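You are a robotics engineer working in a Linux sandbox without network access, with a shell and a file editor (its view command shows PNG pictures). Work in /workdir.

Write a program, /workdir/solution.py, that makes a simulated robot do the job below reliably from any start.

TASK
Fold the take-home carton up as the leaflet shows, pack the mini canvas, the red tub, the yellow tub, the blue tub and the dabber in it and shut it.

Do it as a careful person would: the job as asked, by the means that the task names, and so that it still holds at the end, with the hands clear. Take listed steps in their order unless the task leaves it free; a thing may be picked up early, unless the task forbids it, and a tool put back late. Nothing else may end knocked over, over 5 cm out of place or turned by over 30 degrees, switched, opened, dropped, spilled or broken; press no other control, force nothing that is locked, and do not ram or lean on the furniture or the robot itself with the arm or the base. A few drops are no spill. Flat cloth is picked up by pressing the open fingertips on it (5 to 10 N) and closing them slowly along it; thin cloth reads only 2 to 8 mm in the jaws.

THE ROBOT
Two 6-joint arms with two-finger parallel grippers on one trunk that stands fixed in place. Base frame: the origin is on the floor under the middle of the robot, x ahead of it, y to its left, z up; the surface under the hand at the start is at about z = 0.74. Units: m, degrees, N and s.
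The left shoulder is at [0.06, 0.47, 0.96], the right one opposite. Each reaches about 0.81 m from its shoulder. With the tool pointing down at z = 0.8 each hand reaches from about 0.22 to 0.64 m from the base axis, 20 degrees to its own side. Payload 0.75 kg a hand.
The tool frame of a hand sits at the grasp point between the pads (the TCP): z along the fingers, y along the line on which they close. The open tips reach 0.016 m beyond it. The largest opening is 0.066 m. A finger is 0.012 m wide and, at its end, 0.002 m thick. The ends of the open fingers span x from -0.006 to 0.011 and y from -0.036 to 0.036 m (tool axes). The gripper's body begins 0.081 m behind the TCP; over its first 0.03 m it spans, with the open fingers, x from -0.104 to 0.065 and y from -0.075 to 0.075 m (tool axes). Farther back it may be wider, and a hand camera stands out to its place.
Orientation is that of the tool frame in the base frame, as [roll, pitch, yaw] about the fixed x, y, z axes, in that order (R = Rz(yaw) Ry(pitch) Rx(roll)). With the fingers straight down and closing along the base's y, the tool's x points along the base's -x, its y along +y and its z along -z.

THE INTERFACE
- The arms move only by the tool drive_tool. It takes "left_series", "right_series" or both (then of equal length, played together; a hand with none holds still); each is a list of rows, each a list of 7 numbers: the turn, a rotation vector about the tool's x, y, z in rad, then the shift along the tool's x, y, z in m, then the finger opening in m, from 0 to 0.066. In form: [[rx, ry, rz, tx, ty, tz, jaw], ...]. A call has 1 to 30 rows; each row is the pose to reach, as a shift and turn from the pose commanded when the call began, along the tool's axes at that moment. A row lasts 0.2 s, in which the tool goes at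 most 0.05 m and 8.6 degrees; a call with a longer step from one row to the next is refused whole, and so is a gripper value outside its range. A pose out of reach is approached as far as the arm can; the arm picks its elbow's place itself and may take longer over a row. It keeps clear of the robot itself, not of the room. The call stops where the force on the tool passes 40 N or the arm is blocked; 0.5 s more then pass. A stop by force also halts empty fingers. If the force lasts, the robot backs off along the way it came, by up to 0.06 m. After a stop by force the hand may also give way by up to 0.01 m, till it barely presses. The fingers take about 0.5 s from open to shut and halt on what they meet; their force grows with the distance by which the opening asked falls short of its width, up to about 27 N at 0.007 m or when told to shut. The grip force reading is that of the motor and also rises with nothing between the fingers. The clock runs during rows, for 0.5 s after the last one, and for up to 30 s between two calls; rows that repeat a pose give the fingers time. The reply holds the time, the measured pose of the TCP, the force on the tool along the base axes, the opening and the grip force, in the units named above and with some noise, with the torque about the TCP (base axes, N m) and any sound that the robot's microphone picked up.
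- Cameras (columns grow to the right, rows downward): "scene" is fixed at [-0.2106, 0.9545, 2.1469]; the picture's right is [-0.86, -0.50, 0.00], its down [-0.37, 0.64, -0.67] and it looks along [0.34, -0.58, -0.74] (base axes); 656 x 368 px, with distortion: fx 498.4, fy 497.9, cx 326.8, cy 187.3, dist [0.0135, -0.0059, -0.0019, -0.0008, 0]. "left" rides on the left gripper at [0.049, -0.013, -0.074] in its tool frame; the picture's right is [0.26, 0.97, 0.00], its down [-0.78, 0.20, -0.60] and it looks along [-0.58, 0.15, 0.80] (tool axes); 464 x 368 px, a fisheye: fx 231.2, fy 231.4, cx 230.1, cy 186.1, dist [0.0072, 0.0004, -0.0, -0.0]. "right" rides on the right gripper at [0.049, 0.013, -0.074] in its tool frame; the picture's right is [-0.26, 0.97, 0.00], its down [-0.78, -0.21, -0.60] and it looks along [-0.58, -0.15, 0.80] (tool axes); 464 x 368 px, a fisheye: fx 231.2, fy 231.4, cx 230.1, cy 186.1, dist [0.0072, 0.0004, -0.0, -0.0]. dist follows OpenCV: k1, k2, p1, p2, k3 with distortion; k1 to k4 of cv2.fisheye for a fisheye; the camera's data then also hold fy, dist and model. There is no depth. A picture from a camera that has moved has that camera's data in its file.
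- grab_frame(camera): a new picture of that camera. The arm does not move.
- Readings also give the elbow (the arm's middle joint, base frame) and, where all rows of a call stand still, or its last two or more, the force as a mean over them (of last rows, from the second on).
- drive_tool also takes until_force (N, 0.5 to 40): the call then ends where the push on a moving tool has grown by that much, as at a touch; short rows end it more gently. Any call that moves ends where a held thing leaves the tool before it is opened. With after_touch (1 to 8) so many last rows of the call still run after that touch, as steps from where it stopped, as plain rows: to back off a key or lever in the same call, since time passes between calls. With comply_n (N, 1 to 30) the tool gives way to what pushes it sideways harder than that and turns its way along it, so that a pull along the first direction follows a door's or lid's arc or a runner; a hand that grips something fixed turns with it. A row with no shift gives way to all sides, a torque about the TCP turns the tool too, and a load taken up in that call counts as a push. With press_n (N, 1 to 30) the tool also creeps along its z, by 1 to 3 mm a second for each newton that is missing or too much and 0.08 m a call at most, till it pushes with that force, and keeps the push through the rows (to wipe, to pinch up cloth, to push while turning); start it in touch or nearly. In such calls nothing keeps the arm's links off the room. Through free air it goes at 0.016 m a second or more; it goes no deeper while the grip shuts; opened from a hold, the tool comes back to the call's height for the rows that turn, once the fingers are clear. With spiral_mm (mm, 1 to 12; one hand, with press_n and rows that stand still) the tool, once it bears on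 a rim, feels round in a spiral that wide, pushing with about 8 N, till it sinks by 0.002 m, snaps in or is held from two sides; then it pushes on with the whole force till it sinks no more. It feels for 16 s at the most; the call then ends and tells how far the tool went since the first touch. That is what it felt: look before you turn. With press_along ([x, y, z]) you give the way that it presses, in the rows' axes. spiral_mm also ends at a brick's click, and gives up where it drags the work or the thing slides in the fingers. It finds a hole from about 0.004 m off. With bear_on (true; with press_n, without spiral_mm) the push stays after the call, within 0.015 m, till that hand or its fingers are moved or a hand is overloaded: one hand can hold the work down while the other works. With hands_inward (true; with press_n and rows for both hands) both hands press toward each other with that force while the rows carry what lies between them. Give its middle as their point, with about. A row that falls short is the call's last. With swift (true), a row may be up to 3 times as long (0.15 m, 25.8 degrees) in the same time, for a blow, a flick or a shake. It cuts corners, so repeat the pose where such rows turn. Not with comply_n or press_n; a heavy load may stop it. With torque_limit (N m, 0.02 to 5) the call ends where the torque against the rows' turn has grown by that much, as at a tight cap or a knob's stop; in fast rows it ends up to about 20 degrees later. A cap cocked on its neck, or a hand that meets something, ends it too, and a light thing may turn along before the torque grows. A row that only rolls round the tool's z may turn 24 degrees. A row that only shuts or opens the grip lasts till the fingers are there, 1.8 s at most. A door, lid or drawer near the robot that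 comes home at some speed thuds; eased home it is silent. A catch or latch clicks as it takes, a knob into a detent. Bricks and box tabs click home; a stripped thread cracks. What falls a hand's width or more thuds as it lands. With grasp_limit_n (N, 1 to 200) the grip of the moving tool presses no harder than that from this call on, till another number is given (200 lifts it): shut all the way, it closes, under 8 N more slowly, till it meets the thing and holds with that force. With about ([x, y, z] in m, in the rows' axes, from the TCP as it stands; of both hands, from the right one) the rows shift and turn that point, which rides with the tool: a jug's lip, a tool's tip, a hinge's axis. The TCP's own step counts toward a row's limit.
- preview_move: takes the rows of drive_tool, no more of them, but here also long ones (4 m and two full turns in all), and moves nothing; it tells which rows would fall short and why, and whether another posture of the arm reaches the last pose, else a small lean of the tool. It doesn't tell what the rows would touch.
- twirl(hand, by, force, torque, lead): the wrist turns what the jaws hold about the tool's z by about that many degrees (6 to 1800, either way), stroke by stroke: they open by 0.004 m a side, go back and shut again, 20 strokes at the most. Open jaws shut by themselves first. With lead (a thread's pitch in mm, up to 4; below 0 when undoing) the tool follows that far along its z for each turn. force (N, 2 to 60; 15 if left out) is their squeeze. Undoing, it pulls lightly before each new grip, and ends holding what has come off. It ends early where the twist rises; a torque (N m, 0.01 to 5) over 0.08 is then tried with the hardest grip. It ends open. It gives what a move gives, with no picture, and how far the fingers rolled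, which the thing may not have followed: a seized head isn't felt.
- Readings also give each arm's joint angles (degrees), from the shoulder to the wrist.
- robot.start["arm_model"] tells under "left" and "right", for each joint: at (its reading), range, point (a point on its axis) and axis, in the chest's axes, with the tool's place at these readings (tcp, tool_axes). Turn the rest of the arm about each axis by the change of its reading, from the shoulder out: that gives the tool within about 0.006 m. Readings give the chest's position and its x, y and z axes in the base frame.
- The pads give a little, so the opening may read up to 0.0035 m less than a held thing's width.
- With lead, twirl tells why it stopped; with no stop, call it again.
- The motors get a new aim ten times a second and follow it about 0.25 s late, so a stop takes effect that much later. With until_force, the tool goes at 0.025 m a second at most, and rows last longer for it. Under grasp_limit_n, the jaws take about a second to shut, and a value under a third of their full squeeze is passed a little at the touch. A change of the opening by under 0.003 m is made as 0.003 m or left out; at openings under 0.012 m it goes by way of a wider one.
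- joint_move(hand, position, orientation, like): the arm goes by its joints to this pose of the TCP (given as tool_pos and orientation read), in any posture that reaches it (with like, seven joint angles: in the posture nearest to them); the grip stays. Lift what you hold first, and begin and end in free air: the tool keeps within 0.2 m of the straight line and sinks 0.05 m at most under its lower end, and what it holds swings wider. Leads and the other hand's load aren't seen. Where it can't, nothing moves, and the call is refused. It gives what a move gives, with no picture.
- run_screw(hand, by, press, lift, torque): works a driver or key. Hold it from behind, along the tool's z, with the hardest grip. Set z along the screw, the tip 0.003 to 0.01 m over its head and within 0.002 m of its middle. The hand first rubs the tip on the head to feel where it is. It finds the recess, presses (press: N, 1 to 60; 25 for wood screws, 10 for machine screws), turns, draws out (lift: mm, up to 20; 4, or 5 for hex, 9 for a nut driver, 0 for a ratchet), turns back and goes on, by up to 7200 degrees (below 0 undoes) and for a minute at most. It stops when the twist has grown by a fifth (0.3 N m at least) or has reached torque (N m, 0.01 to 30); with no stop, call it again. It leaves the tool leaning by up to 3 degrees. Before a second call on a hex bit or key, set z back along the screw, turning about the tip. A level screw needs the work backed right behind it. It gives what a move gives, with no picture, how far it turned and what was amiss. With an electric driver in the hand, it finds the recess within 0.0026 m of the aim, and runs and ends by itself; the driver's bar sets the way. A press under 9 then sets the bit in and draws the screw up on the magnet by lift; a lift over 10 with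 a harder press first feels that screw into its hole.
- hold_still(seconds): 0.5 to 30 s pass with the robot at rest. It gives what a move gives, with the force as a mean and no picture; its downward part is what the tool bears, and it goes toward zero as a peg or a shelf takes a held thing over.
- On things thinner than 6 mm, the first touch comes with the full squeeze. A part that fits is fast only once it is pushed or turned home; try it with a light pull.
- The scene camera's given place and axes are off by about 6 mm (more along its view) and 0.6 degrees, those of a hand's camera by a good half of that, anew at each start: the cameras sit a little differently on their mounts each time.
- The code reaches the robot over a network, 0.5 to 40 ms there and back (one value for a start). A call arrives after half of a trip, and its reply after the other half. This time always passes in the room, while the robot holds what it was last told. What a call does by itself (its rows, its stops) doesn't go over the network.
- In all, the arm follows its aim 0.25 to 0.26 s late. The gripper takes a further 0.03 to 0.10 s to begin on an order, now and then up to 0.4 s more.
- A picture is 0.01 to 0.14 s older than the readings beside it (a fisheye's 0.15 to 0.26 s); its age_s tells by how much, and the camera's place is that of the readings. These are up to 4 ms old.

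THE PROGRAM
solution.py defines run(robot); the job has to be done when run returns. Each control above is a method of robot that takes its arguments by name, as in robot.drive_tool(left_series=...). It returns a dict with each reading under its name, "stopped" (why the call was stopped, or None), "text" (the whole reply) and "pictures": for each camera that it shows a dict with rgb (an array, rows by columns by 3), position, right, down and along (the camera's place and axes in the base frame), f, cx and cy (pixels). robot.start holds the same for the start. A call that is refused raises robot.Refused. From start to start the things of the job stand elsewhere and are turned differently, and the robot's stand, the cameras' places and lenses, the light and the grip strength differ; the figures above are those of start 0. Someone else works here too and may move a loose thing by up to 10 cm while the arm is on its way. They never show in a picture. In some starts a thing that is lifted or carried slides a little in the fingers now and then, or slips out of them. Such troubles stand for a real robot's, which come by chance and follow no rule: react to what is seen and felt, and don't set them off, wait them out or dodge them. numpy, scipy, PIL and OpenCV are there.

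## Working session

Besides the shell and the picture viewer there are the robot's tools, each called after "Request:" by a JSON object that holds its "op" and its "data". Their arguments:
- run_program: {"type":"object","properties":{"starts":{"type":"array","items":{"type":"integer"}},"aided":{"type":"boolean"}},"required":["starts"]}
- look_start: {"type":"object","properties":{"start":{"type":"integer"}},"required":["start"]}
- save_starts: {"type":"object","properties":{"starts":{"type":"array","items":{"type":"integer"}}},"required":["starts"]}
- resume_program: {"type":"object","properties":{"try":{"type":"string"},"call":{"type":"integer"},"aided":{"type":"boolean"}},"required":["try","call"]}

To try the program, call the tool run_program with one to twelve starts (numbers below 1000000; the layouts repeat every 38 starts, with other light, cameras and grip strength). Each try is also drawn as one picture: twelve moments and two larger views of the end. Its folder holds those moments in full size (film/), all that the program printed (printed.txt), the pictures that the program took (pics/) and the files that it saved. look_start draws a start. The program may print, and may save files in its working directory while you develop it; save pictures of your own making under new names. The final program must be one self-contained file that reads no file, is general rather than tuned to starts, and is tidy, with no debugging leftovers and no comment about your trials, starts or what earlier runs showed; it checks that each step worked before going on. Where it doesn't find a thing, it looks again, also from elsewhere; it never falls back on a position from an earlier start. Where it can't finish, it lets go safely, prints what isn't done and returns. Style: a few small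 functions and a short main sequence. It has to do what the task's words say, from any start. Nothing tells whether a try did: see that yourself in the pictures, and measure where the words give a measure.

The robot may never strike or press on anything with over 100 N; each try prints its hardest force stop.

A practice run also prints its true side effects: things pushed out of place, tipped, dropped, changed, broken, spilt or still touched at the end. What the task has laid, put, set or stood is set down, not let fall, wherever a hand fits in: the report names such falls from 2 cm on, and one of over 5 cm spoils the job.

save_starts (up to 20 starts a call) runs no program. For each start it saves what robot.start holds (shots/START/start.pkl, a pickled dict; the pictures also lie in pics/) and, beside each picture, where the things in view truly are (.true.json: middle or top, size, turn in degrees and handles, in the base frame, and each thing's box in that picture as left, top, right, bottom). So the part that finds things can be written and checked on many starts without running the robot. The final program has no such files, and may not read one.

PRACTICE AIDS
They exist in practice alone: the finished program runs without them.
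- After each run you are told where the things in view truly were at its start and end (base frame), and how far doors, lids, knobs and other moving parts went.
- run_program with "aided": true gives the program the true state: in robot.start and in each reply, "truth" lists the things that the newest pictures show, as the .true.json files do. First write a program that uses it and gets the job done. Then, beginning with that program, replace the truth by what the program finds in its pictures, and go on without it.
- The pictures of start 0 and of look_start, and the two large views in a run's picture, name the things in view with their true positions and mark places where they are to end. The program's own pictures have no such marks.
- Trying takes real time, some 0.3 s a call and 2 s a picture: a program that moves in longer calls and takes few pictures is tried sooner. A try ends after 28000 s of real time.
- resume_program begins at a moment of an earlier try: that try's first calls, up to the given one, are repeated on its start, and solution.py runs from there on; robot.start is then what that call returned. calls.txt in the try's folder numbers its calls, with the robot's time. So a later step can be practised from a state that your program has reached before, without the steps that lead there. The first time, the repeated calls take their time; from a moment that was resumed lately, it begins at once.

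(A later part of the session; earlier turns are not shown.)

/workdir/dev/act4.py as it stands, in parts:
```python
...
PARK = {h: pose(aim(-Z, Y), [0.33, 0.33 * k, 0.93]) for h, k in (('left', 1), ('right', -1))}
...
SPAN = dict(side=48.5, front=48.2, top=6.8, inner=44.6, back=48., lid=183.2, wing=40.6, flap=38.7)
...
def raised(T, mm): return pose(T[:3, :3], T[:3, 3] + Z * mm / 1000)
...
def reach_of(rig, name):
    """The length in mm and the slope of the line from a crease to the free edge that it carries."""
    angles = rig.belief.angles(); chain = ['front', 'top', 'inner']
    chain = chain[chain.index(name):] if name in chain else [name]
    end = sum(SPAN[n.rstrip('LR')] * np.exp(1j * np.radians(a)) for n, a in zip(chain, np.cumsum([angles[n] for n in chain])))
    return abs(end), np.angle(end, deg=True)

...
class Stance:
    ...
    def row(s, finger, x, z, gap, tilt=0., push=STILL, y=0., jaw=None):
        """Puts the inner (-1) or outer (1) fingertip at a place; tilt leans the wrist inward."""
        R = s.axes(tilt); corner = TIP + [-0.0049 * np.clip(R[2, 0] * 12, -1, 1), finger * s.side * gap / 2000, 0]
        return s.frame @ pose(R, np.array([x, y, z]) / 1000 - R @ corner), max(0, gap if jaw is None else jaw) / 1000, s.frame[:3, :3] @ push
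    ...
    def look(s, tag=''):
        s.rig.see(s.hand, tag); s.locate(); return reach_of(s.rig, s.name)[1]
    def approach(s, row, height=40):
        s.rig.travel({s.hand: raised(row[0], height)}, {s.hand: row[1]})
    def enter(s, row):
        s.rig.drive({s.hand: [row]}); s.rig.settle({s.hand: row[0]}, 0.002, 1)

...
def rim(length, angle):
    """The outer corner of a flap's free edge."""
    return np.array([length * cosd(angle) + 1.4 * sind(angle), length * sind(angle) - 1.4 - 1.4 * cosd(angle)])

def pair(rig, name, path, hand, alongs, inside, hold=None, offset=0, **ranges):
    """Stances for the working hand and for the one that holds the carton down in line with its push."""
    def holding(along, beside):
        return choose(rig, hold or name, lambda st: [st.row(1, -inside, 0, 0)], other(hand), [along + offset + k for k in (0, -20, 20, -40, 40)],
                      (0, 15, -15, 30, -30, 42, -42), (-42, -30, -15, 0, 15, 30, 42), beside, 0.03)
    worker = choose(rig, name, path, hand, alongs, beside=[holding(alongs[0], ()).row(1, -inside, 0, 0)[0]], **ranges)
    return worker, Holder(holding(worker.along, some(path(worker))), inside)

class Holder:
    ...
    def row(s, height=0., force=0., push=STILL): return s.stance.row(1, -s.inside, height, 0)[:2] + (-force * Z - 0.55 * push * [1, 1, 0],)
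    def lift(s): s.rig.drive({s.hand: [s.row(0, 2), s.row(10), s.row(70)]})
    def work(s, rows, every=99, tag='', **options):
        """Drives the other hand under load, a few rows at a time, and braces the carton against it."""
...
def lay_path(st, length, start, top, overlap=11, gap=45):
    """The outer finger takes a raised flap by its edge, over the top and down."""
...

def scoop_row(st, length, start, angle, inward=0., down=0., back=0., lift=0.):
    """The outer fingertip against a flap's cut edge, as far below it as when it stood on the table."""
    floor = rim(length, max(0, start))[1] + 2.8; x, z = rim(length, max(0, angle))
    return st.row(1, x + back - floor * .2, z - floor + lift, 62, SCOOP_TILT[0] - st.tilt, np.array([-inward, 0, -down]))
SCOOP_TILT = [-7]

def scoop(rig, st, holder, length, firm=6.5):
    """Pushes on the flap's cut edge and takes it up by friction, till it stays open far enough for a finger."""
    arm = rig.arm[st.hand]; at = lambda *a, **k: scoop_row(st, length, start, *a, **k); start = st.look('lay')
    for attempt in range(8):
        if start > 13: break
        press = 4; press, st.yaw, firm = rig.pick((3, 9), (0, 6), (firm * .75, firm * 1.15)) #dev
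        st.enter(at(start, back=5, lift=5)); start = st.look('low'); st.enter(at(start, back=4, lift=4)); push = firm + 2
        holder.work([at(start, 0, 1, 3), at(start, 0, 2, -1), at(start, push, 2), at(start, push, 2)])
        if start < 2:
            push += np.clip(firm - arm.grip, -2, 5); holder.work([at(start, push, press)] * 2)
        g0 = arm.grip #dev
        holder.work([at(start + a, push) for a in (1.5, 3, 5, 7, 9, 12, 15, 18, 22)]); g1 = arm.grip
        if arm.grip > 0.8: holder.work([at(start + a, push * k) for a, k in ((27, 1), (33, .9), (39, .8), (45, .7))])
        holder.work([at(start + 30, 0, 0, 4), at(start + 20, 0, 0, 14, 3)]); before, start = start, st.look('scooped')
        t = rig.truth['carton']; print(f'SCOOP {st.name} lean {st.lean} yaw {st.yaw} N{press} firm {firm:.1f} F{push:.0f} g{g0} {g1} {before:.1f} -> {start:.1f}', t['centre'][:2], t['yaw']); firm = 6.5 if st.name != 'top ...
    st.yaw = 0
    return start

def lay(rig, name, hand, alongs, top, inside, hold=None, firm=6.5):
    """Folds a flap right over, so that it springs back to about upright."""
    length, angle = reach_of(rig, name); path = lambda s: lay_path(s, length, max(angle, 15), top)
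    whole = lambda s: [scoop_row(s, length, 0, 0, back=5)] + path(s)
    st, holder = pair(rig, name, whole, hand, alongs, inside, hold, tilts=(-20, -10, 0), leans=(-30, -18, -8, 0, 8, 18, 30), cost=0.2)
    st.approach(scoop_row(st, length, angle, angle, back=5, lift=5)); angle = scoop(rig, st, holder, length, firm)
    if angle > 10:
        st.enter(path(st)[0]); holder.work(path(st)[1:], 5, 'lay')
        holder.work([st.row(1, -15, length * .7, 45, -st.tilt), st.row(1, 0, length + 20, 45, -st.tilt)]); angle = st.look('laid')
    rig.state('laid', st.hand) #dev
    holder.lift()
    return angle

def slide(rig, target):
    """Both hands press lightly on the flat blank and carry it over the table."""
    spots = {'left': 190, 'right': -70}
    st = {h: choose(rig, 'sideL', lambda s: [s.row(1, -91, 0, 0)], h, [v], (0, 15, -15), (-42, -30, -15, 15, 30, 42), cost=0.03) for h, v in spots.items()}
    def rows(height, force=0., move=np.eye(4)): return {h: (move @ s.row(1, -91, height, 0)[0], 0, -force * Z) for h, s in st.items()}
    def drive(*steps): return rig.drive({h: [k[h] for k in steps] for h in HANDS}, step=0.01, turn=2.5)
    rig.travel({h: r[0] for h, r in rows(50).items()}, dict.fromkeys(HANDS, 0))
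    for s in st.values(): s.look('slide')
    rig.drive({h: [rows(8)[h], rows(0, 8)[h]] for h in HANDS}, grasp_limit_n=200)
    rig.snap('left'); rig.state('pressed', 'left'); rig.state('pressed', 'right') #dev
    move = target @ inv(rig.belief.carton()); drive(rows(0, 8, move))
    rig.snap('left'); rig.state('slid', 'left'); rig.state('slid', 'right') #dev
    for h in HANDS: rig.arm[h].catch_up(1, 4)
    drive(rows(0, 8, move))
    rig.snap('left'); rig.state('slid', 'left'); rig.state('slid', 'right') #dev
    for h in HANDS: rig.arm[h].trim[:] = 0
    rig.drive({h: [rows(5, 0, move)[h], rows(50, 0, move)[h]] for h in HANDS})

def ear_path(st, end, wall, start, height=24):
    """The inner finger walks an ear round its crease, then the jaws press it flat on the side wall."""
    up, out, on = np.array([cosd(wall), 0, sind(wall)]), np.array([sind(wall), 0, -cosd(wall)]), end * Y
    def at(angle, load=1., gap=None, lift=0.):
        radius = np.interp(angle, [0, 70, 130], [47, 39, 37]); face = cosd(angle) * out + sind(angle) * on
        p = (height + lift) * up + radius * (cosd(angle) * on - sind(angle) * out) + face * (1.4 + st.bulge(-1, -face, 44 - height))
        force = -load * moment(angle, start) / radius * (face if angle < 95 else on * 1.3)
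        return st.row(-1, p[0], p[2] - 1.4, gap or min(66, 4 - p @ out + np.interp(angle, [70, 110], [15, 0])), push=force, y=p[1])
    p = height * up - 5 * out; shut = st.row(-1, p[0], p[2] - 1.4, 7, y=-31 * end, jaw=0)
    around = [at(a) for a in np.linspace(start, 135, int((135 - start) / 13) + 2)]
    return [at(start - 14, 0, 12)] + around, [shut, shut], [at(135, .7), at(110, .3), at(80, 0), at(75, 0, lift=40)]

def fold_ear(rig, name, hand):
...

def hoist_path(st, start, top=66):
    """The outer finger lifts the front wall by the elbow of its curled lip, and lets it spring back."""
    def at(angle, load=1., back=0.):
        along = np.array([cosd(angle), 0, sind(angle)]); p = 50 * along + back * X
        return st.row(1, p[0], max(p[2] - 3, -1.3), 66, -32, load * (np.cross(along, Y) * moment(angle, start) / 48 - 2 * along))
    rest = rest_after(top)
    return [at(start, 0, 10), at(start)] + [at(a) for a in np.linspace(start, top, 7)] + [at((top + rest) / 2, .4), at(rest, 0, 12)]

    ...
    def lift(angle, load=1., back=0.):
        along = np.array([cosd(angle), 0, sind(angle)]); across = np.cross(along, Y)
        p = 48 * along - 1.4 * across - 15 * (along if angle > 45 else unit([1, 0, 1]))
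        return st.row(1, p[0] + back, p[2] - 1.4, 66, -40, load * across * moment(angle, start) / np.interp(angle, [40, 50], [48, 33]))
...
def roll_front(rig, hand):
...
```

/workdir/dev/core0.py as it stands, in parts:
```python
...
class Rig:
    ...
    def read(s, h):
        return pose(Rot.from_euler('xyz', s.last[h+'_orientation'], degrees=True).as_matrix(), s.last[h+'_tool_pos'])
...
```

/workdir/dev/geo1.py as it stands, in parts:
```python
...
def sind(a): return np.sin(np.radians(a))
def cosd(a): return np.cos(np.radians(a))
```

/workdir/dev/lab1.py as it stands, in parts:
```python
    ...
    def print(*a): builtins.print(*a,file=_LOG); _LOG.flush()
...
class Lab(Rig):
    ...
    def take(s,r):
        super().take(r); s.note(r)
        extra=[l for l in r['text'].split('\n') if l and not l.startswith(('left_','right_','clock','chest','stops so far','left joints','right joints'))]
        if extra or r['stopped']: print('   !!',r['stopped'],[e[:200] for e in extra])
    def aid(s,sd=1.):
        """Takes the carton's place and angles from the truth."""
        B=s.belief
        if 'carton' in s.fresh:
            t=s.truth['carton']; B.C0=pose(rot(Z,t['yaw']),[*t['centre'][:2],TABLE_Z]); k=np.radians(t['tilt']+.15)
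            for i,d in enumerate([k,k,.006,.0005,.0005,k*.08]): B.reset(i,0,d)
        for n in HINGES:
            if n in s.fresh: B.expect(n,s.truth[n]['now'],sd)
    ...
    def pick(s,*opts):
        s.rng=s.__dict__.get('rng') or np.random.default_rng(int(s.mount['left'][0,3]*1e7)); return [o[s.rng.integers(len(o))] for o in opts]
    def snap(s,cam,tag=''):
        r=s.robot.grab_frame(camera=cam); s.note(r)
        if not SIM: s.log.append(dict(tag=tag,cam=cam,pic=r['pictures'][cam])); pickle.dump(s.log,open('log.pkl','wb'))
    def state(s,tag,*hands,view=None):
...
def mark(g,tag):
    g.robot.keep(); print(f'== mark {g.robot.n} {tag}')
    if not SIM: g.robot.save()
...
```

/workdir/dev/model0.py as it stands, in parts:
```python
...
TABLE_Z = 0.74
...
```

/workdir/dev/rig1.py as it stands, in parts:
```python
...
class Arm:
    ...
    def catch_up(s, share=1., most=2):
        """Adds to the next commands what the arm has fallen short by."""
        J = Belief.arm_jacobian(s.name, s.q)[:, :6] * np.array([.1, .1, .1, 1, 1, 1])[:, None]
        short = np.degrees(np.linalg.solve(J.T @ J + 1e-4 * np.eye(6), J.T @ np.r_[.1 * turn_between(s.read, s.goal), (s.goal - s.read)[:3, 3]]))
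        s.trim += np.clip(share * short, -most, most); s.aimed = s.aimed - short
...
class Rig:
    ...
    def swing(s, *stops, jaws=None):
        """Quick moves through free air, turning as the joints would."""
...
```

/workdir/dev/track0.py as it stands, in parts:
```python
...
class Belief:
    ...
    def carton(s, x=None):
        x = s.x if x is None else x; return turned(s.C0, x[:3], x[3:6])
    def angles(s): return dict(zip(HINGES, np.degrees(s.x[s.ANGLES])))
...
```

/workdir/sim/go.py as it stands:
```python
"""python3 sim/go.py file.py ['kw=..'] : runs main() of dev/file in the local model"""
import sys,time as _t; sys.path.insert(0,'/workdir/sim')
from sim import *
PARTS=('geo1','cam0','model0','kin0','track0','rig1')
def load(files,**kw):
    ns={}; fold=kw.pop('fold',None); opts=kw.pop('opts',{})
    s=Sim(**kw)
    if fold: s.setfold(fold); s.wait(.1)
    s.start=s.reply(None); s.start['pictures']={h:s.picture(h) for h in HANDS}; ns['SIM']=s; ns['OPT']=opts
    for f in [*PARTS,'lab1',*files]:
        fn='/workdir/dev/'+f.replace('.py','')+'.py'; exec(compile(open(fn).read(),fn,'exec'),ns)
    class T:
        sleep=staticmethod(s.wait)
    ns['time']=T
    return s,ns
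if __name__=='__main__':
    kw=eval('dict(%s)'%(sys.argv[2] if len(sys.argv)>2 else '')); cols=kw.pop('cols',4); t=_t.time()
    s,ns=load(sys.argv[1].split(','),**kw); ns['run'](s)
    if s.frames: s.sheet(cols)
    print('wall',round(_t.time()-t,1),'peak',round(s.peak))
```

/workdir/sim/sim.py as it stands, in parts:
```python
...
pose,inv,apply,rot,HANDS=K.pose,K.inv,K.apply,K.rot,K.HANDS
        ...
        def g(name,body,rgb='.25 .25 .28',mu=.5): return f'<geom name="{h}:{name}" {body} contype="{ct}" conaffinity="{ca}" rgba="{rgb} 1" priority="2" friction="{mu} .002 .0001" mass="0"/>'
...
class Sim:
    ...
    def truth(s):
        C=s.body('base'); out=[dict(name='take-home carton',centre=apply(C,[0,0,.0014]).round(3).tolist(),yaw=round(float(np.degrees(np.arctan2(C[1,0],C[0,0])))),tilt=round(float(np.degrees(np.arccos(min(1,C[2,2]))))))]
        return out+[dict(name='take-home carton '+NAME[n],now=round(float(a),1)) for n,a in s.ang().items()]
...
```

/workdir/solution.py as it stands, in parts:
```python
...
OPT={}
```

```bash
cd /workdir && python3 - <<'EOF'
s=open('dev/act4.py').read()
a=s.index('def scoop_row'); b=s.index('def slide(')
s=s[:a]+'''def scoop_row(st, length, start, angle, inward=0., down=0., back=0., lift=0.):
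    """The outer fingertip against a flap's cut edge, as far below it as when it stood on the table."""
    floor = rim(length, max(0, start))[1] + 2.8; x, z = rim(length, max(0, angle))
    return st.row(1, x + back - floor * .2, z - floor + lift, 62, push=np.array([-inward, 0, -down]))

def scoop(rig, name, hand, alongs, inside, hold=None, firm=6.5):
    """Pushes on a flap's cut edge and takes it up by friction, till it stays open far enough for a finger."""
    length, start = reach_of(rig, name); arm = rig.arm[hand]
    st, holder = pair(rig, name, lambda s: [scoop_row(s, length, 0, a) for a in (0, 45)], hand, alongs, inside, hold, tilts=(-7,), leans=(-25, -16, -8, 0, 8, 16, 25), cost=0.3)
    at = lambda *a, **k: scoop_row(st, length, start, *a, **k)
    st.approach(at(start, back=5, lift=5)); start = st.look('scoop'); firm0 = firm
    for attempt in range(8):
        if start > 13: break
        press, st.yaw, firm = rig.pick((3, 9), (0, 6), (firm0 * .75, firm0 * 1.15)) #dev
        st.enter(at(start, back=5, lift=5)); start = st.look('low'); st.enter(at(start, back=4, lift=4)); push = firm + 2
        holder.work([at(start, 0, 1, 3), at(start, 0, 2, -1), at(start, push, 2), at(start, push, 2)])
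        if start < 2:
            push += np.clip(firm - arm.grip, -2, 5); holder.work([at(start, push, press)] * 2)
        g0 = arm.grip #dev
        holder.work([at(start + a, push) for a in (1.5, 3, 5, 7, 9, 12, 15, 18, 22)]); g1 = arm.grip
        if arm.grip > 0.8 or firm < 4: holder.work([at(start + a, push * k) for a, k in ((27, 1), (33, .9), (39, .8), (45, .7))])
        holder.work([at(start + 30, 0, 0, 4), at(start + 20, 0, 0, 14, 3)]); before, start = start, st.look('scooped')
        t = rig.truth['carton']; print(f'SCOOP {st.name} lean {st.lean} yaw {st.yaw} N{press} firm {firm:.1f} F{push:.0f} g{g0} {g1} {before:.1f} -> {start:.1f}', t['centre'][:2], t['yaw']) #dev
    holder.lift()

def lay(rig, name, hand, alongs, top, inside, offset, hold=None):
    """Folds a raised flap right over, so that it springs back to about upright."""
    path = lambda s: lay_path(s, *reach_of(rig, name), top); length = reach_of(rig, name)[0]
    st, holder = pair(rig, name, path, hand, alongs, inside, hold, offset, tilts=(-20, -10, 0))
    st.approach(path(st)[0]); st.look('lay'); st.enter(path(st)[0]); holder.work(path(st)[1:], 5, 'lay')
    holder.work([st.row(1, -15, length * .7, 45, -st.tilt), st.row(1, 0, length + 20, 45, -st.tilt)]); st.look('laid')
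    rig.state('laid', st.hand) #dev
    holder.lift()

'''+s[b:]
a=s.index("    move = target @ inv(rig.belief.carton())"); b=s.index('def ear_path')
s=s[:a]+'''    move = target @ inv(rig.belief.carton())
    for k in range(2):
        drive(rows(0, 8, move))
        rig.snap('left'); rig.state('slid', 'left'); rig.state('slid', 'right') #dev
        for h in HANDS: rig.arm[h].catch_up(1, 4)
    for h in HANDS: rig.arm[h].trim[:] = 0
    rig.drive({h: [rows(5, 0, move)[h], rows(50, 0, move)[h]] for h in HANDS})
    rig.snap('left'); rig.state('slid', 'left') #dev

'''+s[b:]
open('dev/act4.py','w').write(s)
l=open('dev/lab1.py').read()
l=l.replace("""        if extra or r['stopped']: print('   !!',r['stopped'],[e[:200] for e in extra])""",
"""        if extra or r['stopped']:
            m=' '.join(extra or [r['stopped']]).replace(', approached as far as the arm can','').replace('(the readings are from after the stop)','').replace('the commanded pose is now the measured one','')[:150]; key=''.join(c for c in m if c.isalpha())
            if key!=s.__dict__.get('moan'): print('   !!',s.robot.n,m)
            s.moan=key""")
open('dev/lab1.py','w').write(l)
EOF
cat > dev/g5.py <<'EOF'
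def main(g):
    A=lambda n:g.belief.angles()[n]
    def need(n,lo):
        g.aid(); assert A(n)>lo,(n,A(n)); mark(g,n)
        if OPT.get('upto')==n and lo>20: raise KeyboardInterrupt
    try:
        if not hasattr(g,'begun'):
            g.begun=1; g.swing(PARK)
            if not OPT.get('fixed'): slide(g,pose(np.eye(3),[*OPT.get('to',(.39,-.075)),TABLE_Z])); need('lid',-5)
        for n,hand in (('sideR','right'),('sideL','right')):
            if A(n)<13: scoop(g,n,hand,[-20,-40,-60,0],115); need(n,10)
            for _ in range(2):
                if A(n)<66: lay(g,n,hand,[-40,-60],140,91,80); need(n,40)
        for n,hand in (('fearL','right'),('fearR','right'),('bearL','left'),('bearR','left')):
            OPT['log']=1
            if A(n)<60: fold_ear(g,n,hand); need(n,70)
        if reach_of(g,'top')[1]<13: scoop(g,'top','right',[0,-50,50],135,'front',2.5); need('top',-5)
        if A('top')<30: lay(g,'top','right',[0],155,135,0,'front'); need('top',21)
        if A('front')<80: roll_front(g,'right'); need('front',80)
        OPT['log']=0
        for n,alongs,inside in (('wingR',[215,235],110),('wingL',[215,235],110),('flap',[0,-30,30],150)):
            if A(n)<13: scoop(g,n,'left',alongs,inside); need(n,10)
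            if A(n)<60: lay(g,n,'left',[270,285] if n!='flap' else alongs,165,86 if n!='flap' else inside,-90 if n!='flap' else 0); need(n,60)
    except KeyboardInterrupt: pass
EOF
cat > f.sh <<'EOF'
#!/bin/bash
grep -v -e '^ see' -e '^  *[lr]:' -e '^ *$' -e ' lay t' -e 'back t' "$@" | cut -c1-165
EOF
chmod +x f.sh; python3 sim/go.py act4,g5 "C=(.39,-.075,0),off=1,edge=.24,cols=8,mu_f=.45,mu_t=.35,opts=dict(fixed=1)" | ./f.sh | grep -v -e mark -e holds
```

```text
 stance sideR left along -20 lean -42 tilt 0 side 1 score 12.5
 stance sideR right along -60 lean 8 tilt -7 side 1 score 8.5
 stance sideR left along -20 lean -42 tilt 0 side 1 score 10.5
SCOOP sideR lean 8 yaw 0 N9 firm 7.5 F13 g2.7 4.4 -0.3 -> 17.7 [0.385, -0.075] -1
 stance sideR left along 40 lean -30 tilt 0 side 1 score 14.0
 stance sideR right along -60 lean 30 tilt -10 side 1 score 8.2
 stance sideR left along 20 lean -42 tilt 0 side 1 score 13.5
#34 laid t=32.9 | r [80 -53 73] e[0 -1 0] F[1 2 -6] gap 45.0/0 | sideR=61 | [0.377, -0.077, 0.741] -3 0
 stance sideR left along 40 lean -30 tilt 0 side 1 score 13.9
 stance sideR right along -60 lean 30 tilt -20 side 1 score 10.2
 stance sideR left along 20 lean -42 tilt 0 side 1 score 13.6
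#47 laid t=44.6 | r [73 -55 73] e[1 -1 -0] F[1 2 -6] gap 45.0/0 | sideR=69 | [0.375, -0.079, 0.741] -4 0
 stance sideL left along 0 lean 30 tilt -15 side -1 score 11.6
 stance sideL right along -60 lean 0 tilt -7 side -1 score -3.9
 stance sideL left along -20 lean 42 tilt 0 side -1 score 5.5
SCOOP sideL lean 0 yaw 0 N9 firm 7.5 F13 g4.4 1.8 -0.3 -> 26.7 [0.383, -0.085] -3
 stance sideL left along 40 lean 30 tilt 0 side -1 score 14.0
 stance sideL right along -60 lean -18 tilt 0 side -1 score -0.5
 stance sideL left along 20 lean 42 tilt 0 side -1 score 13.5
#80 laid t=77.7 | r [-70 -55 73] e[-0 -0 -0] F[4 7 -9] gap 45.0/0 | sideL=74 | [0.384, -0.086, 0.741] -3 0
 stance sideL left along 37.31999999999998 lean 30 tilt 0 side -1 score 13.9
 stance sideL right along -93.3 lean -8 tilt 0 side -1 score 3.6
 stance sideL left along 57.31999999999998 lean 30 tilt 0 side -1 score 13.0
#91 fearL t=87.2 | r [-97 -123  33] e[2 -0 1] F[-4 -6 8] gap 44.9/0 | hold 23 | sideL=92 fearL=46 | [0.385, -0.086, 0.742] -2 0
#93 fearL t=88.9 | r [-86 -67 35] e[-0 4 1] F[-2 -10  7] gap 36.3/2 | hold 23 | sideL=76 fearL=135 | [0.384, -0.083, 0.741] -3 0
#95 pinch t=89.8 | r [-94 -62 30] e[2 -1 3] F[-3 -6 12] gap 3.7/14 | hold 22 | sideL=85 fearL=178 | [0.384, -0.083, 0.741] -3 0
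#98 eared t=91.5 | r [-102 -119  72] e[-0 -0 -0] F[4  6 -10] gap 50.4/0 | | [0.384, -0.083, 0.741] -3 0
 stance sideR left along 57.31999999999998 lean -30 tilt 0 side 1 score 12.9
 stance sideR right along -93.3 lean 8 tilt -15 side 1 score 13.4
 stance sideR left along 57.31999999999998 lean -30 tilt 0 side 1 score 12.9
#110 fearR t=102.1 | r [97 -120  30] e[0 2 2] F[6 -1 -6] gap 45.7/0 | hold 23 | sideR=88 fearR=45 | [0.385, -0.084, 0.742] -3 0
#112 fearR t=103.8 | r [83 -57 32] e[-4 11 1] F[-3 -9 4] gap 36.5/2 | hold 23 | sideR=73 fearR=140 | [0.385, -0.084, 0.742] -3 0
#114 pinch t=104.7 | r [100 -57 28] e[1 1 2] F[-3 -3 6] gap 3.9/14 | hold 22 | fearR=178 | [0.385, -0.084, 0.742] -3 0
#117 eared t=106.4 | r [108 -114  67] e[0 -0 0] F[-0 1 -5] gap 50.7/0 | | [0.385, -0.084, 0.742] -3 0
 stance sideL right along -37.31999999999998 lean 0 tilt 0 side -1 score 14.7
 stance sideL left along 93.3 lean 18 tilt -8 side -1 score 0.5
 stance sideL right along -37.31999999999998 lean 0 tilt 15 side -1 score 14.2
#128 bearL t=117.7 | l [-94 123 30] e[2 1 0] F[-5 8 6] gap 46.0/0 | hold 21 | sideL=88 bearL=49 | [0.385, -0.084, 0.742] -3 0
#130 bearL t=119.4 | l [-87 61 36] e[-1 -7 4] F[-2 11 5] gap 36.1/2 | hold 21 | sideL=72 bearL=140 | [0.385, -0.084, 0.742] -3 0
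#132 pinch t=120.3 | l [-97 56 31] e[-0 -1 4] F[-4 8 8] gap 3.9/14 | hold 21 | sideL=78 bearL=178 | [0.385, -0.084, 0.742] -3 0
#135 eared t=122.0 | l [-103 113  69] e[-1 0 -0] F[4 -7 -7] gap 50.9/0 | | [0.385, -0.084, 0.742] -3 0
 stance sideR right along -37.31999999999998 lean 0 tilt 0 side 1 score 14.8
 stance sideR left along 93.3 lean -30 tilt 0 side -1 score -2.6
 stance sideR right along -37.31999999999998 lean 0 tilt 0 side 1 score 14.8
#147 bearR t=134.0 | l [95 116 39] e[-2 -3 2] F[0 3 -3] gap 48.2/0 | hold 21 | sideR=80 bearR=60 | [0.385, -0.084, 0.741] -3 0
#149 bearR t=135.7 | l [87 67 39] e[-1 -5 2] F[-4 10 4] gap 35.2/3 | hold 21 | sideR=76 bearR=135 | [0.385, -0.089, 0.742] -3 0
#151 pinch t=136.6 | l [95 64 36] e[-2 -1 8] F[-7 7 8] gap 3.9/14 | hold 21 | sideR=83 bearR=178 | [0.385, -0.089, 0.741] -4 0
#154 eared t=138.4 | l [106 117 77] e[1 0 1] F[1 -2 -5] gap 51.9/0 | | [0.385, -0.089, 0.741] -4 0
 stance front left along -20 lean 0 tilt 15 side -1 score 10.1
 stance top right along 0 lean 0 tilt -7 side -1 score 13.9
 stance front left along -20 lean 0 tilt 15 side -1 score 10.1
#169 t=150.8 | r [ 2 -164  4] e[2 1 0] F[-3 -7 7] gap 62.6/2 | hold 22 | | [0.386, -0.089, 0.741] -4 0
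#171 t=151.7 | r [ 2 -164  4] e[2 1 0] F[-1 -7 13] gap 62.5/2 | hold 22 | | [0.386, -0.089, 0.742] -4 0
#173 t=154.0 | r [ 2 -161  24] e[2 2 1] F[1 -4 -7] gap 62.6/2 | hold 21 | top=11 inner=11 | [0.386, -0.089, 0.741] -4 0
#175 t=155.3 | r [-1 -144  42] e[-1 9 2] F[1 1 -8] gap 62.0/0 | hold 21 | top=3 inner=3 | [0.386, -0.088, 0.741] -4 0
#177 t=156.2 | r [-0 -179  24] e[-0 -1 0] F[1 0 3] gap 62.0/0 | hold 21 | | [0.386, -0.088, 0.741] -4 0
SCOOP top lean 0 yaw 0 N9 firm 2.9 F6 g2.0 2.2 -0.1 -> 4.8 [0.386, -0.088] -4
#183 t=159.4 | r [-1 -164  4] e[-1 1 1] F[-3 -7 9] gap 62.5/2 | hold 20 | | [0.386, -0.088, 0.742] -4 0
#185 t=161.7 | r [-1 -159  23] e[-1 1 0] F[0 -2 -8] gap 62.4/2 | hold 20 | front=2 top=13 inner=12 | [0.386, -0.088, 0.741] -4 0
#187 t=163.0 | r [-0 -146  39] e[-0 2 0] F[1 -1 -8] gap 62.2/1 | hold 20 | front=14 top=17 inner=16 | [0.386, -0.088, 0.742] -4 0
#189 t=163.9 | r [-0 -175  24] e[-0 -1 1] F[2 1 -1] gap 62.0/0 | hold 20 | front=-0 top=3 inner=3 | [0.386, -0.088, 0.741] -4 0
SCOOP top lean 0 yaw 6 N3 firm 1.9 F4 g1.8 1.5 4.6 -> 5.2 [0.386, -0.088] -4
#196 t=167.7 | r [ 1 -164  4] e[0 1 1] F[-3 -7 8] gap 62.5/2 | hold 19 | | [0.385, -0.088, 0.742] -4 0
#198 t=170.0 | r [ 1 -156  23] e[-0 3 1] F[1 -2 -8] gap 62.4/2 | hold 19 | front=4 top=14 inner=13 | [0.385, -0.088, 0.741] -4 0
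#200 t=171.3 | r [ 1 -144  40] e[-0 4 1] F[1 -1 -8] gap 62.2/1 | hold 19 | front=16 top=18 inner=16 | [0.385, -0.088, 0.741] -4 0
#202 t=172.2 | r [ 1 -175  25] e[-0 -1 1] F[2 1 -1] gap 62.0/0 | hold 19 | front=1 top=3 inner=3 | [0.385, -0.088, 0.741] -4 0
SCOOP top lean 0 yaw 0 N3 firm 2.9 F5 g2.0 1.5 4.6 -> 5.1 [0.385, -0.088] -4
#208 t=175.4 | r [-1 -165  4] e[-1 1 0] F[-3 -7 8] gap 62.5/2 | hold 19 | | [0.385, -0.087, 0.741] -4 0
#210 t=177.7 | r [-0 -157  24] e[-0 4 1] F[1 -2 -8] gap 62.4/1 | hold 19 | front=6 top=13 inner=12 | [0.385, -0.087, 0.741] -4 0
#212 t=179.0 | r [-0 -144  40] e[-0 4 1] F[1 -1 -8] gap 62.2/1 | hold 19 | front=16 top=17 inner=16 | [0.385, -0.087, 0.742] -4 0
#214 t=179.9 | r [ 0 -176  25] e[-0 -0 1] F[3 2 -3] gap 62.0/0 | hold 19 | front=1 top=3 inner=3 | [0.385, -0.087, 0.742] -4 0
SCOOP top lean 0 yaw 6 N9 firm 2.9 F5 g1.8 1.4 4.9 -> 5.1 [0.385, -0.087] -4
#220 t=183.1 | r [-2 -163  4] e[-2 1 -0] F[-3 -6 8] gap 62.4/2 | hold 19 | | [0.385, -0.087, 0.742] -4 0
#222 t=185.4 | r [-1 -159  23] e[-1 1 0] F[0 -2 -8] gap 62.4/1 | hold 18 | front=4 top=12 inner=11 | [0.385, -0.086, 0.741] -4 0
#224 t=186.7 | r [-0 -146  40] e[-0 2 1] F[1 -1 -8] gap 62.2/1 | hold 18 | front=16 top=17 inner=15 | [0.385, -0.086, 0.742] -4 0
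#226 t=187.6 | r [-0 -176  25] e[-0 -1 1] F[3 2 -4] gap 62.0/0 | hold 19 | front=1 top=3 inner=3 | [0.385, -0.086, 0.741] -4 0
SCOOP top lean 0 yaw 0 N3 firm 1.9 F4 g1.7 1.4 4.8 -> 5.0 [0.385, -0.086] -4
#232 t=190.8 | r [-2 -164  4] e[-2 1 0] F[-3 -6 8] gap 62.4/1 | hold 18 | | [0.385, -0.086, 0.741] -4 0
#234 t=193.1 | r [-1 -158  23] e[-1 1 0] F[0 -3 -8] gap 62.4/2 | hold 18 | front=5 top=11 inner=10 | [0.385, -0.086, 0.741] -4 0
#236 t=194.4 | r [-0 -145  40] e[-0 2 1] F[1 -1 -8] gap 62.2/1 | hold 18 | front=16 top=17 inner=15 | [0.385, -0.086, 0.742] -4 0
#238 t=195.3 | r [-0 -175  25] e[-0 -1 1] F[3 2 -5] gap 62.0/0 | hold 19 | front=1 top=3 inner=3 | [0.385, -0.086, 0.741] -4 0
SCOOP top lean 0 yaw 0 N3 firm 1.9 F4 g1.4 1.7 4.8 -> 5.1 [0.385, -0.086] -4
#244 t=198.5 | r [-2 -164  4] e[-2 1 -0] F[-3 -7 8] gap 62.4/2 | hold 18 | | [0.385, -0.085, 0.741] -4 0
#246 t=200.8 | r [-0 -156  24] e[-0 4 1] F[1 -2 -8] gap 62.3/1 | hold 18 | front=7 top=13 inner=12 | [0.385, -0.085, 0.741] -4 0
#248 t=202.1 | r [-0 -144  40] e[-0 4 1] F[1 -1 -8] gap 62.2/1 | hold 18 | front=17 top=17 inner=16 | [0.385, -0.085, 0.742] -4 0
#250 t=203.0 | r [-0 -176  25] e[-0 -1 0] F[4 3 -6] gap 62.0/0 | hold 18 | front=1 top=3 inner=3 | [0.385, -0.085, 0.741] -4 0
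SCOOP top lean 0 yaw 6 N9 firm 2.9 F5 g1.7 1.4 5.0 -> 5.0 [0.385, -0.085] -4
#256 t=206.1 | r [-2 -163  4] e[-2 1 -1] F[-3 -7 7] gap 62.4/2 | hold 18 | | [0.385, -0.085, 0.742] -4 0
#258 t=208.4 | r [-1 -155  25] e[-1 4 1] F[1 -2 -8] gap 62.3/1 | hold 18 | front=8 top=13 inner=12 | [0.385, -0.085, 0.741] -4 0
#260 t=209.7 | r [-1 -143  41] e[-1 4 1] F[1 -1 -8] gap 62.2/1 | hold 18 | front=17 top=17 inner=16 | [0.385, -0.085, 0.742] -4 0
#262 t=210.6 | r [ 0 -175  25] e[-0 -1 0] F[4 3 -7] gap 62.0/0 | hold 18 | front=1 top=3 inner=3 | [0.384, -0.085, 0.742] -4 0
SCOOP top lean 0 yaw 6 N9 firm 2.9 F5 g1.7 1.2 4.8 -> 5.2 [0.384, -0.085] -4
 stance front left along 0 lean 15 tilt 15 side 1 score 10.7
 stance top right along 0 lean -30 tilt -20 side -1 score 8.8
 stance front left along 0 lean 15 tilt 15 side 1 score 10.7
#282 t=227.0 | r [-3 -123  76] e[1 -2 -1] F[4 4 -7] gap 45.1/0 | hold 24 | front=48 inner=10 | [0.385, -0.085, 0.741] -4 0
#283 laid t=227.2 | r [-4 -123  76] e[1 -2 -0] F[4 4 -7] gap 45.1/0 | | [0.385, -0.085, 0.741] -4 0
Traceback (most recent call last):
  File "/workdir/dev/lab1.py", line 89, in run
    try: main(g)
         ~~~~^^^
  File "/workdir/dev/g5.py", line 18, in main
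    if A('top')<30: lay(g,'top','right',[0],155,135,0,'front'); need('top',21)
                                                                ~~~~^^^^^^^^^^
  File "/workdir/dev/g5.py", line 4, in need
AssertionError: ('top', np.float64(6.000000000000001))
wall 91.0 peak 25
```

```bash
cd /workdir && python3 - <<'EOF'
s=open('dev/act4.py').read()
a=s.index('def hoist_path')
s=s[:a]+'''def lip_row(st, finger, wall, lip, overlap, tilt, gap=None, push=(0, 0), back=0.):
    """A fingertip on the outside of the front wall's lip, with the wall and the lip at these angles."""
    way = lambda a: np.exp(1j * np.radians(a)); face = 90 + tilt + (-5 if finger > 0 else 22)
    edge = SPAN['front'] * way(wall) + SPAN['top'] * way(wall + lip / 2) + (SPAN['inner'] - 1.4j) * way(wall + lip)
    p = edge - min(overlap, (edge.imag + 1.4) / sind(face)) * way(max(wall + lip, face)) + back
    return st.row(finger, p.real, p.imag - 1.4, gap or (2 - p.real) / cosd(tilt), tilt, np.array([push[0], 0, push[1]]))

def hoist_path(st, wall, lip):
    """The outer finger takes the lip's edge up and over, which stands the front wall up and curls the lip."""
    def at(t, load=1., back=0.):
        w, l = wall + (90 - wall) * min(1, t), np.interp(t, [0, 1, 1.5], [lip, max(lip, 50), 100])
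        return lip_row(st, 1, w, l, np.interp(t, [.3, 1], [12, 22]), -25, 60, load * np.array([np.interp(t, [0, 1.5], [-1, -3]), np.interp(t, [0, .4, 1.5], [-1, .5, -2])]), back)
    return [at(0, 0, 8)] + [at(t) for t in np.linspace(0, 1.5, 16)], [at(1.1, .3), lip_row(st, 1, 55, 45, 5, -25, 60), lip_row(st, 1, 40, 40, -15, -25, 60)]

def roll_path(st, wall, lip):
    """The inner finger pushes the wall upright by its lip and rolls the lip down inside, while the outer one backs the wall."""
    def up(t, load=1., back=0.): return lip_row(st, -1, wall + (90 - wall) * t, lip + (75 - lip) * t, 17, -35, 55, (-2.5 * t * load, 0), back)
    def down(lip):
        overlap, tilt = np.interp(lip, [90, 170], [15, 20]), np.interp(lip, [80, 170], [-31, 0])
        return lip_row(st, -1, 90, lip, overlap, tilt, None, (np.interp(lip, [90, 170], [-4, -8]), np.interp(lip, [70, 140], [0, -6])))
    shut = st.row(-1, -8, 23, 9.5, push=-9 * X, jaw=0)
    return ([up(0, 0, 12)] + [up(t) for t in np.linspace(0, 1, 6)], [down(a) for a in (85, 95, 110, 125, 140, 155, 170)],
            [shut, shut], [st.row(-1, -18, 25, 30), st.row(-1, -18, 75, 30)])

def front_angles(rig):
    angles = rig.belief.angles(); return angles['front'], angles['top'] + angles['inner']

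def roll_front(rig, hand):
    st, holder = pair(rig, 'front', lambda s: hoist_path(s, 0, 10)[0] + sum(roll_path(s, 45, 40), []), hand, [0], 135, leans=(-18, -8, 0, 8))
    if front_angles(rig)[0] < 30:
        st.approach(hoist_path(st, *front_angles(rig))[0][0]); st.look('front'); up, back = hoist_path(st, *front_angles(rig)); st.enter(up[0])
        holder.work(up[1:], 4, 'hoist'); holder.work(back, tag='back'); st.look('hoisted')
    up, over, pinch, back = roll_path(st, *front_angles(rig))
    st.enter((raised(up[0][0], 35), *up[0][1:])); st.enter(up[0])
    holder.work(up[1:], 3, 'up') and holder.work(over, 2, 'over') and holder.work(pinch, tag='pinch', grasp_limit_n=16)
    holder.work(back, tag='back'); st.look('rolled')
    rig.state('rolled', st.hand) #dev
    holder.lift()
'''
s=s.replace("        if start > 13: break\n","        if start > enough: break\n").replace("hold=None, firm=6.5):","hold=None, firm=6.5, enough=13):")
open('dev/act4.py','w').write(s)
g=open('dev/g5.py').read()
g=g.replace("""        if reach_of(g,'top')[1]<13: scoop(g,'top','right',[0,-50,50],135,'front',2.5); need('top',-5)
        if A('top')<30: lay(g,'top','right',[0],155,135,0,'front'); need('top',21)
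""","""        OPT['log']=0
        if reach_of(g,'top')[1]<4: scoop(g,'top','right',[0,-50,50],135,'front',2.5,4); need('top',-5)
        OPT['log']=1
""")
open('dev/g5.py','w').write(g)
EOF
cat > sim/states.py <<'EOF'
EARS=dict(sideL=75,sideR=75,fearL=98,fearR=98,bearL=98,bearR=98)
EOF
sed -i 's/^from sim import \*/from sim import *\nfrom states import */' sim/go.py
python3 sim/go.py act4,g5 "C=(.39,-.075,0),off=1,edge=.24,cols=7,mu_f=.45,mu_t=.35,fold=EARS,opts=dict(fixed=1,upto='front',view=dict(az=0,el=3,at=(0,-110,50),width=.26,size=(220,180)))" | ./f.sh | grep -v -e mark -e holds
```

```text
 stance front left along -20 lean 0 tilt 15 side 1 score 11.8
 stance top right along 0 lean 0 tilt -7 side -1 score 14.7
 stance front left along -20 lean 0 tilt 15 side 1 score 11.8
SCOOP top lean 0 yaw 0 N9 firm 2.9 F6 g2.1 2.3 0.0 -> 3.4 [0.39, -0.074] 0
SCOOP top lean 0 yaw 0 N9 firm 1.9 F4 g1.9 1.7 3.3 -> 3.7 [0.39, -0.074] 0
SCOOP top lean 0 yaw 0 N9 firm 1.9 F4 g1.8 1.7 3.3 -> 3.7 [0.39, -0.073] 0
SCOOP top lean 0 yaw 6 N9 firm 1.9 F4 g1.9 1.7 3.2 -> 3.7 [0.389, -0.073] 0
SCOOP top lean 0 yaw 6 N9 firm 2.9 F5 g2.0 1.9 3.6 -> 3.5 [0.389, -0.072] 0
SCOOP top lean 0 yaw 6 N9 firm 1.9 F4 g1.5 1.5 3.4 -> 3.6 [0.389, -0.071] 0
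SCOOP top lean 0 yaw 0 N3 firm 2.9 F5 g1.8 1.7 3.5 -> 3.6 [0.389, -0.07] 0
SCOOP top lean 0 yaw 6 N3 firm 1.9 F4 g1.5 1.5 3.4 -> 3.7 [0.388, -0.07] 0
 stance front left along 0 lean 0 tilt 15 side 1 score 13.7
 stance front right along 0 lean -18 tilt 0 side -1 score 8.0
 stance front left along -20 lean 0 tilt 15 side 1 score 13.3
#88 hoist t=82.5 | r [-6 -143  62] e[-1 2 -0] F[0 0 -7] gap 60.1/0 | hold 23 | front=24 top=14 inner=12 sideL=75 fearL=98 bearL=98 sideR=75 fearR=98 bearR=98 | [0.38
#90 hoist t=83.8 | r [-4 -90 93] e[0 -0 1] F[-4 -5 6] gap 60.1/0 | hold 22 | front=57 top=28 inner=20 | [0.388, -0.07, 0.742] 0 0
#92 hoist t=85.1 | r [-5 -47 83] e[0 2 1] F[-4 -7 7] gap 60.1/0 | hold 21 | front=76 top=45 inner=34 | [0.388, -0.069, 0.741] 0 0
#94 hoist t=86.4 | r [-5 -39 70] e[-0 4 5] F[-3 -6 10] gap 59.9/0 | hold 22 | top=54 inner=49 sideL=84 fearL=103 sideR=84 fearR=103 | [0.388, -0.069, 0.741] 0 0
#101 up t=91.0 | r [-6 -134  60] e[-1 0 -1] F[-3 -4 2] gap 54.9/0 | hold 21 | front=57 top=34 inner=29 | [0.388, -0.069, 0.742] 0 0
#103 up t=92.1 | r [-5 -88 49] e[-0 1 0] F[-4 -7 6] gap 55.4/1 | hold 21 | front=67 top=25 inner=22 | [0.388, -0.069, 0.742] 0 0
#105 over t=93.0 | r [-5 -87 43] e[-0 -4 -3] F[-3 -8 6] gap 41.0/2 | hold 21 | front=77 top=22 inner=19 | [0.388, -0.067, 0.742] 0 0
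#107 over t=93.9 | r [-5 -87 31] e[-1 -2 -4] F[-3 -9 6] gap 33.2/3 | hold 21 | | [0.388, -0.067, 0.742] 0 0
#109 over t=94.8 | r [-7 -89 20] e[-2 3 -2] F[-3 -9 6] gap 24.7/3 | hold 21 | front=79 top=24 inner=21 | [0.388, -0.063, 0.741] 0 0
#111 over t=95.5 | r [-7 -91 16] e[-2 7 1] F[-2 -8 6] gap 17.5/3 | hold 21 | front=84 top=19 inner=17 | [0.388, -0.061, 0.742] 0 0
#113 pinch t=96.4 | r [-5 -98 18] e[-3  3 -10] F[5 -2 -15] gap 2.6/16 | hold 21 | top=9 inner=9 | [0.387, -0.062, 0.743] -1 1
        {('right:rootp', 'inner'): np.float64(1.2)}
#116 rolled t=97.8 | r [-2 -103  79] e[2 -3 -0] F[0 -0 -6] gap 30.1/0 | | [0.387, -0.062, 0.742] -1 0
Traceback (most recent call last):
  File "/workdir/dev/lab1.py", line 89, in run
    try: main(g)
         ~~~~^^^
  File "/workdir/dev/g5.py", line 20, in main
    if A('front')<80: roll_front(g,'right'); need('front',80)
                                             ~~~~^^^^^^^^^^^^
  File "/workdir/dev/g5.py", line 4, in need
AssertionError: ('front', np.float64(46.5))
wall 29.0 peak 24
```

View /workdir/scratch/a.png

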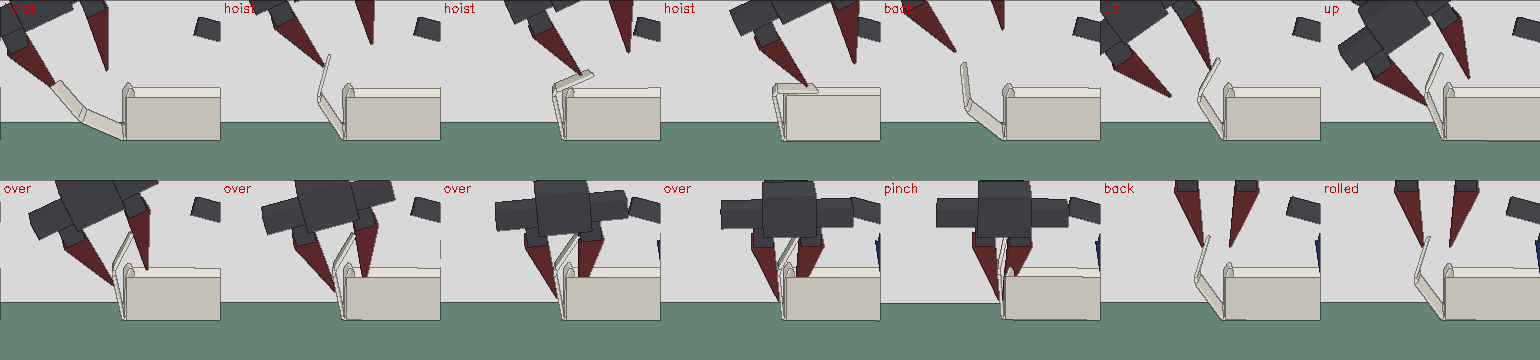

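```bash
cd /workdir && python3 - <<'EOF'
s=open('dev/act4.py').read()
a=s.index('def lip_row'); b=s.index('def front_angles')
s=s[:a]+'''def lip_row(st, finger, wall, lip, overlap, tilt, gap=0., push=(0, 0), back=0.):
    """A fingertip on the outside of the front wall's lip; with the inner one, the outer one is by gap behind the wall."""
    way = lambda a: np.exp(1j * np.radians(a)); face = 90 + tilt + (-5 if finger > 0 else 22)
    edge = SPAN['front'] * way(wall) + SPAN['top'] * way(wall + lip / 2) + (SPAN['inner'] - 1.4j) * way(wall + lip)
    p = edge - min(overlap, (edge.imag + 1.4) / sind(face)) * way(max(wall + lip, face)) + back
    if finger < 0: gap += (1.4 + (p * way(-wall)).imag) / sind(wall - tilt)
    return st.row(finger, p.real, p.imag - 1.4, gap, tilt, np.array([push[0], 0, push[1]]))

def hoist_path(st, wall, lip):
    """The outer finger takes the lip's edge up and over, which raises the front wall and curls the lip."""
    def at(t, load=1., back=0.):
        w, l = np.interp(t, [0, 1, 1.3], [wall, 72, 75]), np.interp(t, [0, 1, 1.3], [lip, max(lip, 55), 90])
        return lip_row(st, 1, w, l, np.interp(t, [.3, 1], [12, 22]), -25, 60, load * np.array([np.interp(t, [0, 1.3], [-1, -3]), np.interp(t, [0, .4, 1.3], [-1, .5, -1.5])]), back)
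    return [at(0, 0, 8)] + [at(t) for t in np.linspace(0, 1.3, 13)], [at(1, .3), lip_row(st, 1, 45, 42, 8, -25, 60), lip_row(st, 1, 33, 36, -15, -25, 60, back=5)]

def roll_path(st, wall, lip):
    """The inner finger turns the lip over, the outer one stands the wall up, and the inner one rolls the lip down inside."""
    over = [lip_row(st, -1, w, l, 22, -38, 22, (-f, -f / 2), back) for w, l, f, back in
            ((wall, lip, 0, 12), (wall, lip, 0, 0), (wall / 2 + 28, lip / 2 + 35, 1, 0), (56, 70, 2, 0), (62, 85, 2.5, 0), (66, 100, 3, 0), (68, 112, 3, 0))]
    down = [lip_row(st, -1, w, l, np.interp(l, [110, 170], [20, 18]), np.interp(l, [100, 170], [-38, 0]), 0, (np.interp(l, [100, 170], [-4, -8]), np.interp(l, [90, 140], [-2, -6])))
            for w, l in ((68, 112), (78, 108), (86, 104), (90, 110), (90, 125), (90, 140), (90, 155), (90, 170))]
    shut = st.row(-1, -8, 23, 9.5, push=-9 * X, jaw=0)
    return over, down, [shut, shut], [st.row(-1, -18, 25, 30), st.row(-1, -18, 75, 30)]

'''+s[b:]
s=s.replace("if front_angles(rig)[0] < 30:","if front_angles(rig)[0] < 25:")
open('dev/act4.py','w').write(s)
EOF
sed -i "s/\[1\]<4: scoop(g,'top','right',\[0,-50,50\],135,'front',2.5,4)/[1]<2.5: scoop(g,'top','right',[0,-50,50],135,'front',2.5,2.5)/" dev/g5.py
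for mu in .3 1; do python3 sim/go.py act4,g5 "C=(.39,-.075,0),off=1,edge=.24,cols=7,mu_f=$mu,mu_t=.35,fold=EARS,opts=dict(fixed=1,upto='front',view=dict(az=0,el=3,at=(0,-110,50),width=.26,size=(220,180)))" | ./f.sh | grep -v -e mark -e holds -e stance| cut -d'|' -f1,4 ; done
```

```text
SCOOP top lean 0 yaw 0 N9 firm 2.9 F6 g2.0 2.3 0.0 -> -0.0 [0.39, -0.074] 0
SCOOP top lean 0 yaw 0 N9 firm 1.9 F4 g1.4 2.0 0.1 -> 0.2 [0.39, -0.074] 0
SCOOP top lean 0 yaw 0 N9 firm 1.9 F4 g1.3 1.9 0.1 -> 0.2 [0.39, -0.073] 0
SCOOP top lean 0 yaw 6 N9 firm 1.9 F4 g1.4 1.9 0.1 -> 0.1 [0.39, -0.072] 0
SCOOP top lean 0 yaw 6 N9 firm 2.9 F6 g1.9 2.4 -0.2 -> -0.0 [0.39, -0.071] 0
SCOOP top lean 0 yaw 6 N9 firm 1.9 F4 g1.4 1.9 0.3 -> 0.2 [0.39, -0.07] 0
SCOOP top lean 0 yaw 0 N3 firm 2.9 F6 g2.3 2.4 0.0 -> 0.5 [0.39, -0.069] 0
SCOOP top lean 0 yaw 6 N3 firm 1.9 F4 g1.4 0.8 0.5 -> 0.9 [0.39, -0.069] 0
#92 hoist t=86.7 | front=24 top=12 inner=10 sideL=75 fearL=98 bearL=98 sideR=75 fearR=98 bearR=98 
#94 hoist t=88.0 | front=59 top=16 inner=12 
#96 hoist t=89.3 | front=88 top=27 inner=14 
#98 hoist t=90.0 | front=93 inner=12 fearL=100 fearR=100 
#105 up t=94.6 | front=74 top=18 inner=7 
#107 up t=95.7 | front=93 top=34 inner=11 fearL=103 fearR=103 
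#109 over t=96.6 | front=95 top=22 inner=1 fearL=108 fearR=108 
#111 over t=97.5 | top=31 sideL=72 fearL=110 sideR=72 fearR=110 
#113 over t=98.8 | top=12 fearL=107 fearR=107 
#115 over t=100.1 | top=18 fearR=109 
#117 pinch t=101.0 | front=92 sideL=75 fearL=98 sideR=75 fearR=98 
#120 rolled t=102.4 | [0.392, -0.036, 0.742] 2 0
Traceback (most recent call last):
  File "/workdir/dev/lab1.py", line 89, in run
    try: main(g)
         ~~~~^^^
  File "/workdir/dev/g5.py", line 20, in main
    if A('front')<80: roll_front(g,'right'); need('front',80)
                                             ~~~~^^^^^^^^^^^^
  File "/workdir/dev/g5.py", line 4, in need
AssertionError: ('front', np.float64(52.6))
wall 23.6 peak 30
SCOOP top lean 0 yaw 0 N9 firm 2.9 F5 g2.2 2.2 0.1 -> 10.1 [0.39, -0.074] 0
#27 hoist t=25.2 | front=14 top=22 inner=20 sideL=75 fearL=98 bearL=98 sideR=75 fearR=98 bearR=98 
#29 hoist t=26.5 | front=42 top=38 inner=31 
#31 hoist t=27.8 | front=61 top=52 inner=41 
#33 hoist t=28.5 | top=57 inner=45 
#40 up t=33.2 | front=56 top=42 inner=31 
#42 up t=34.3 | front=70 top=55 inner=43 sideL=77 fearL=102 sideR=77 fearR=102 
#44 over t=35.2 | front=80 top=51 inner=46 sideL=81 sideR=81 
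#46 over t=36.1 | front=92 top=47 inner=44 sideL=83 fearL=105 sideR=83 fearR=105 
#48 over t=37.4 | top=68 inner=64 sideL=87 fearL=94 sideR=87 fearR=94 
#50 over t=38.7 | top=86 inner=80 sideL=89 fearL=92 sideR=89 fearR=92 
   !! 51 sound: a click
#52 pinch t=39.6 | top=90 inner=91 fearL=90 fearR=90 
       top>fearL[0,0,-2] top>fearR[0,0,-2] 
#55 rolled t=40.9 | [0.389, -0.072, 0.742] 0 0
wall 13.9 peak 26
```

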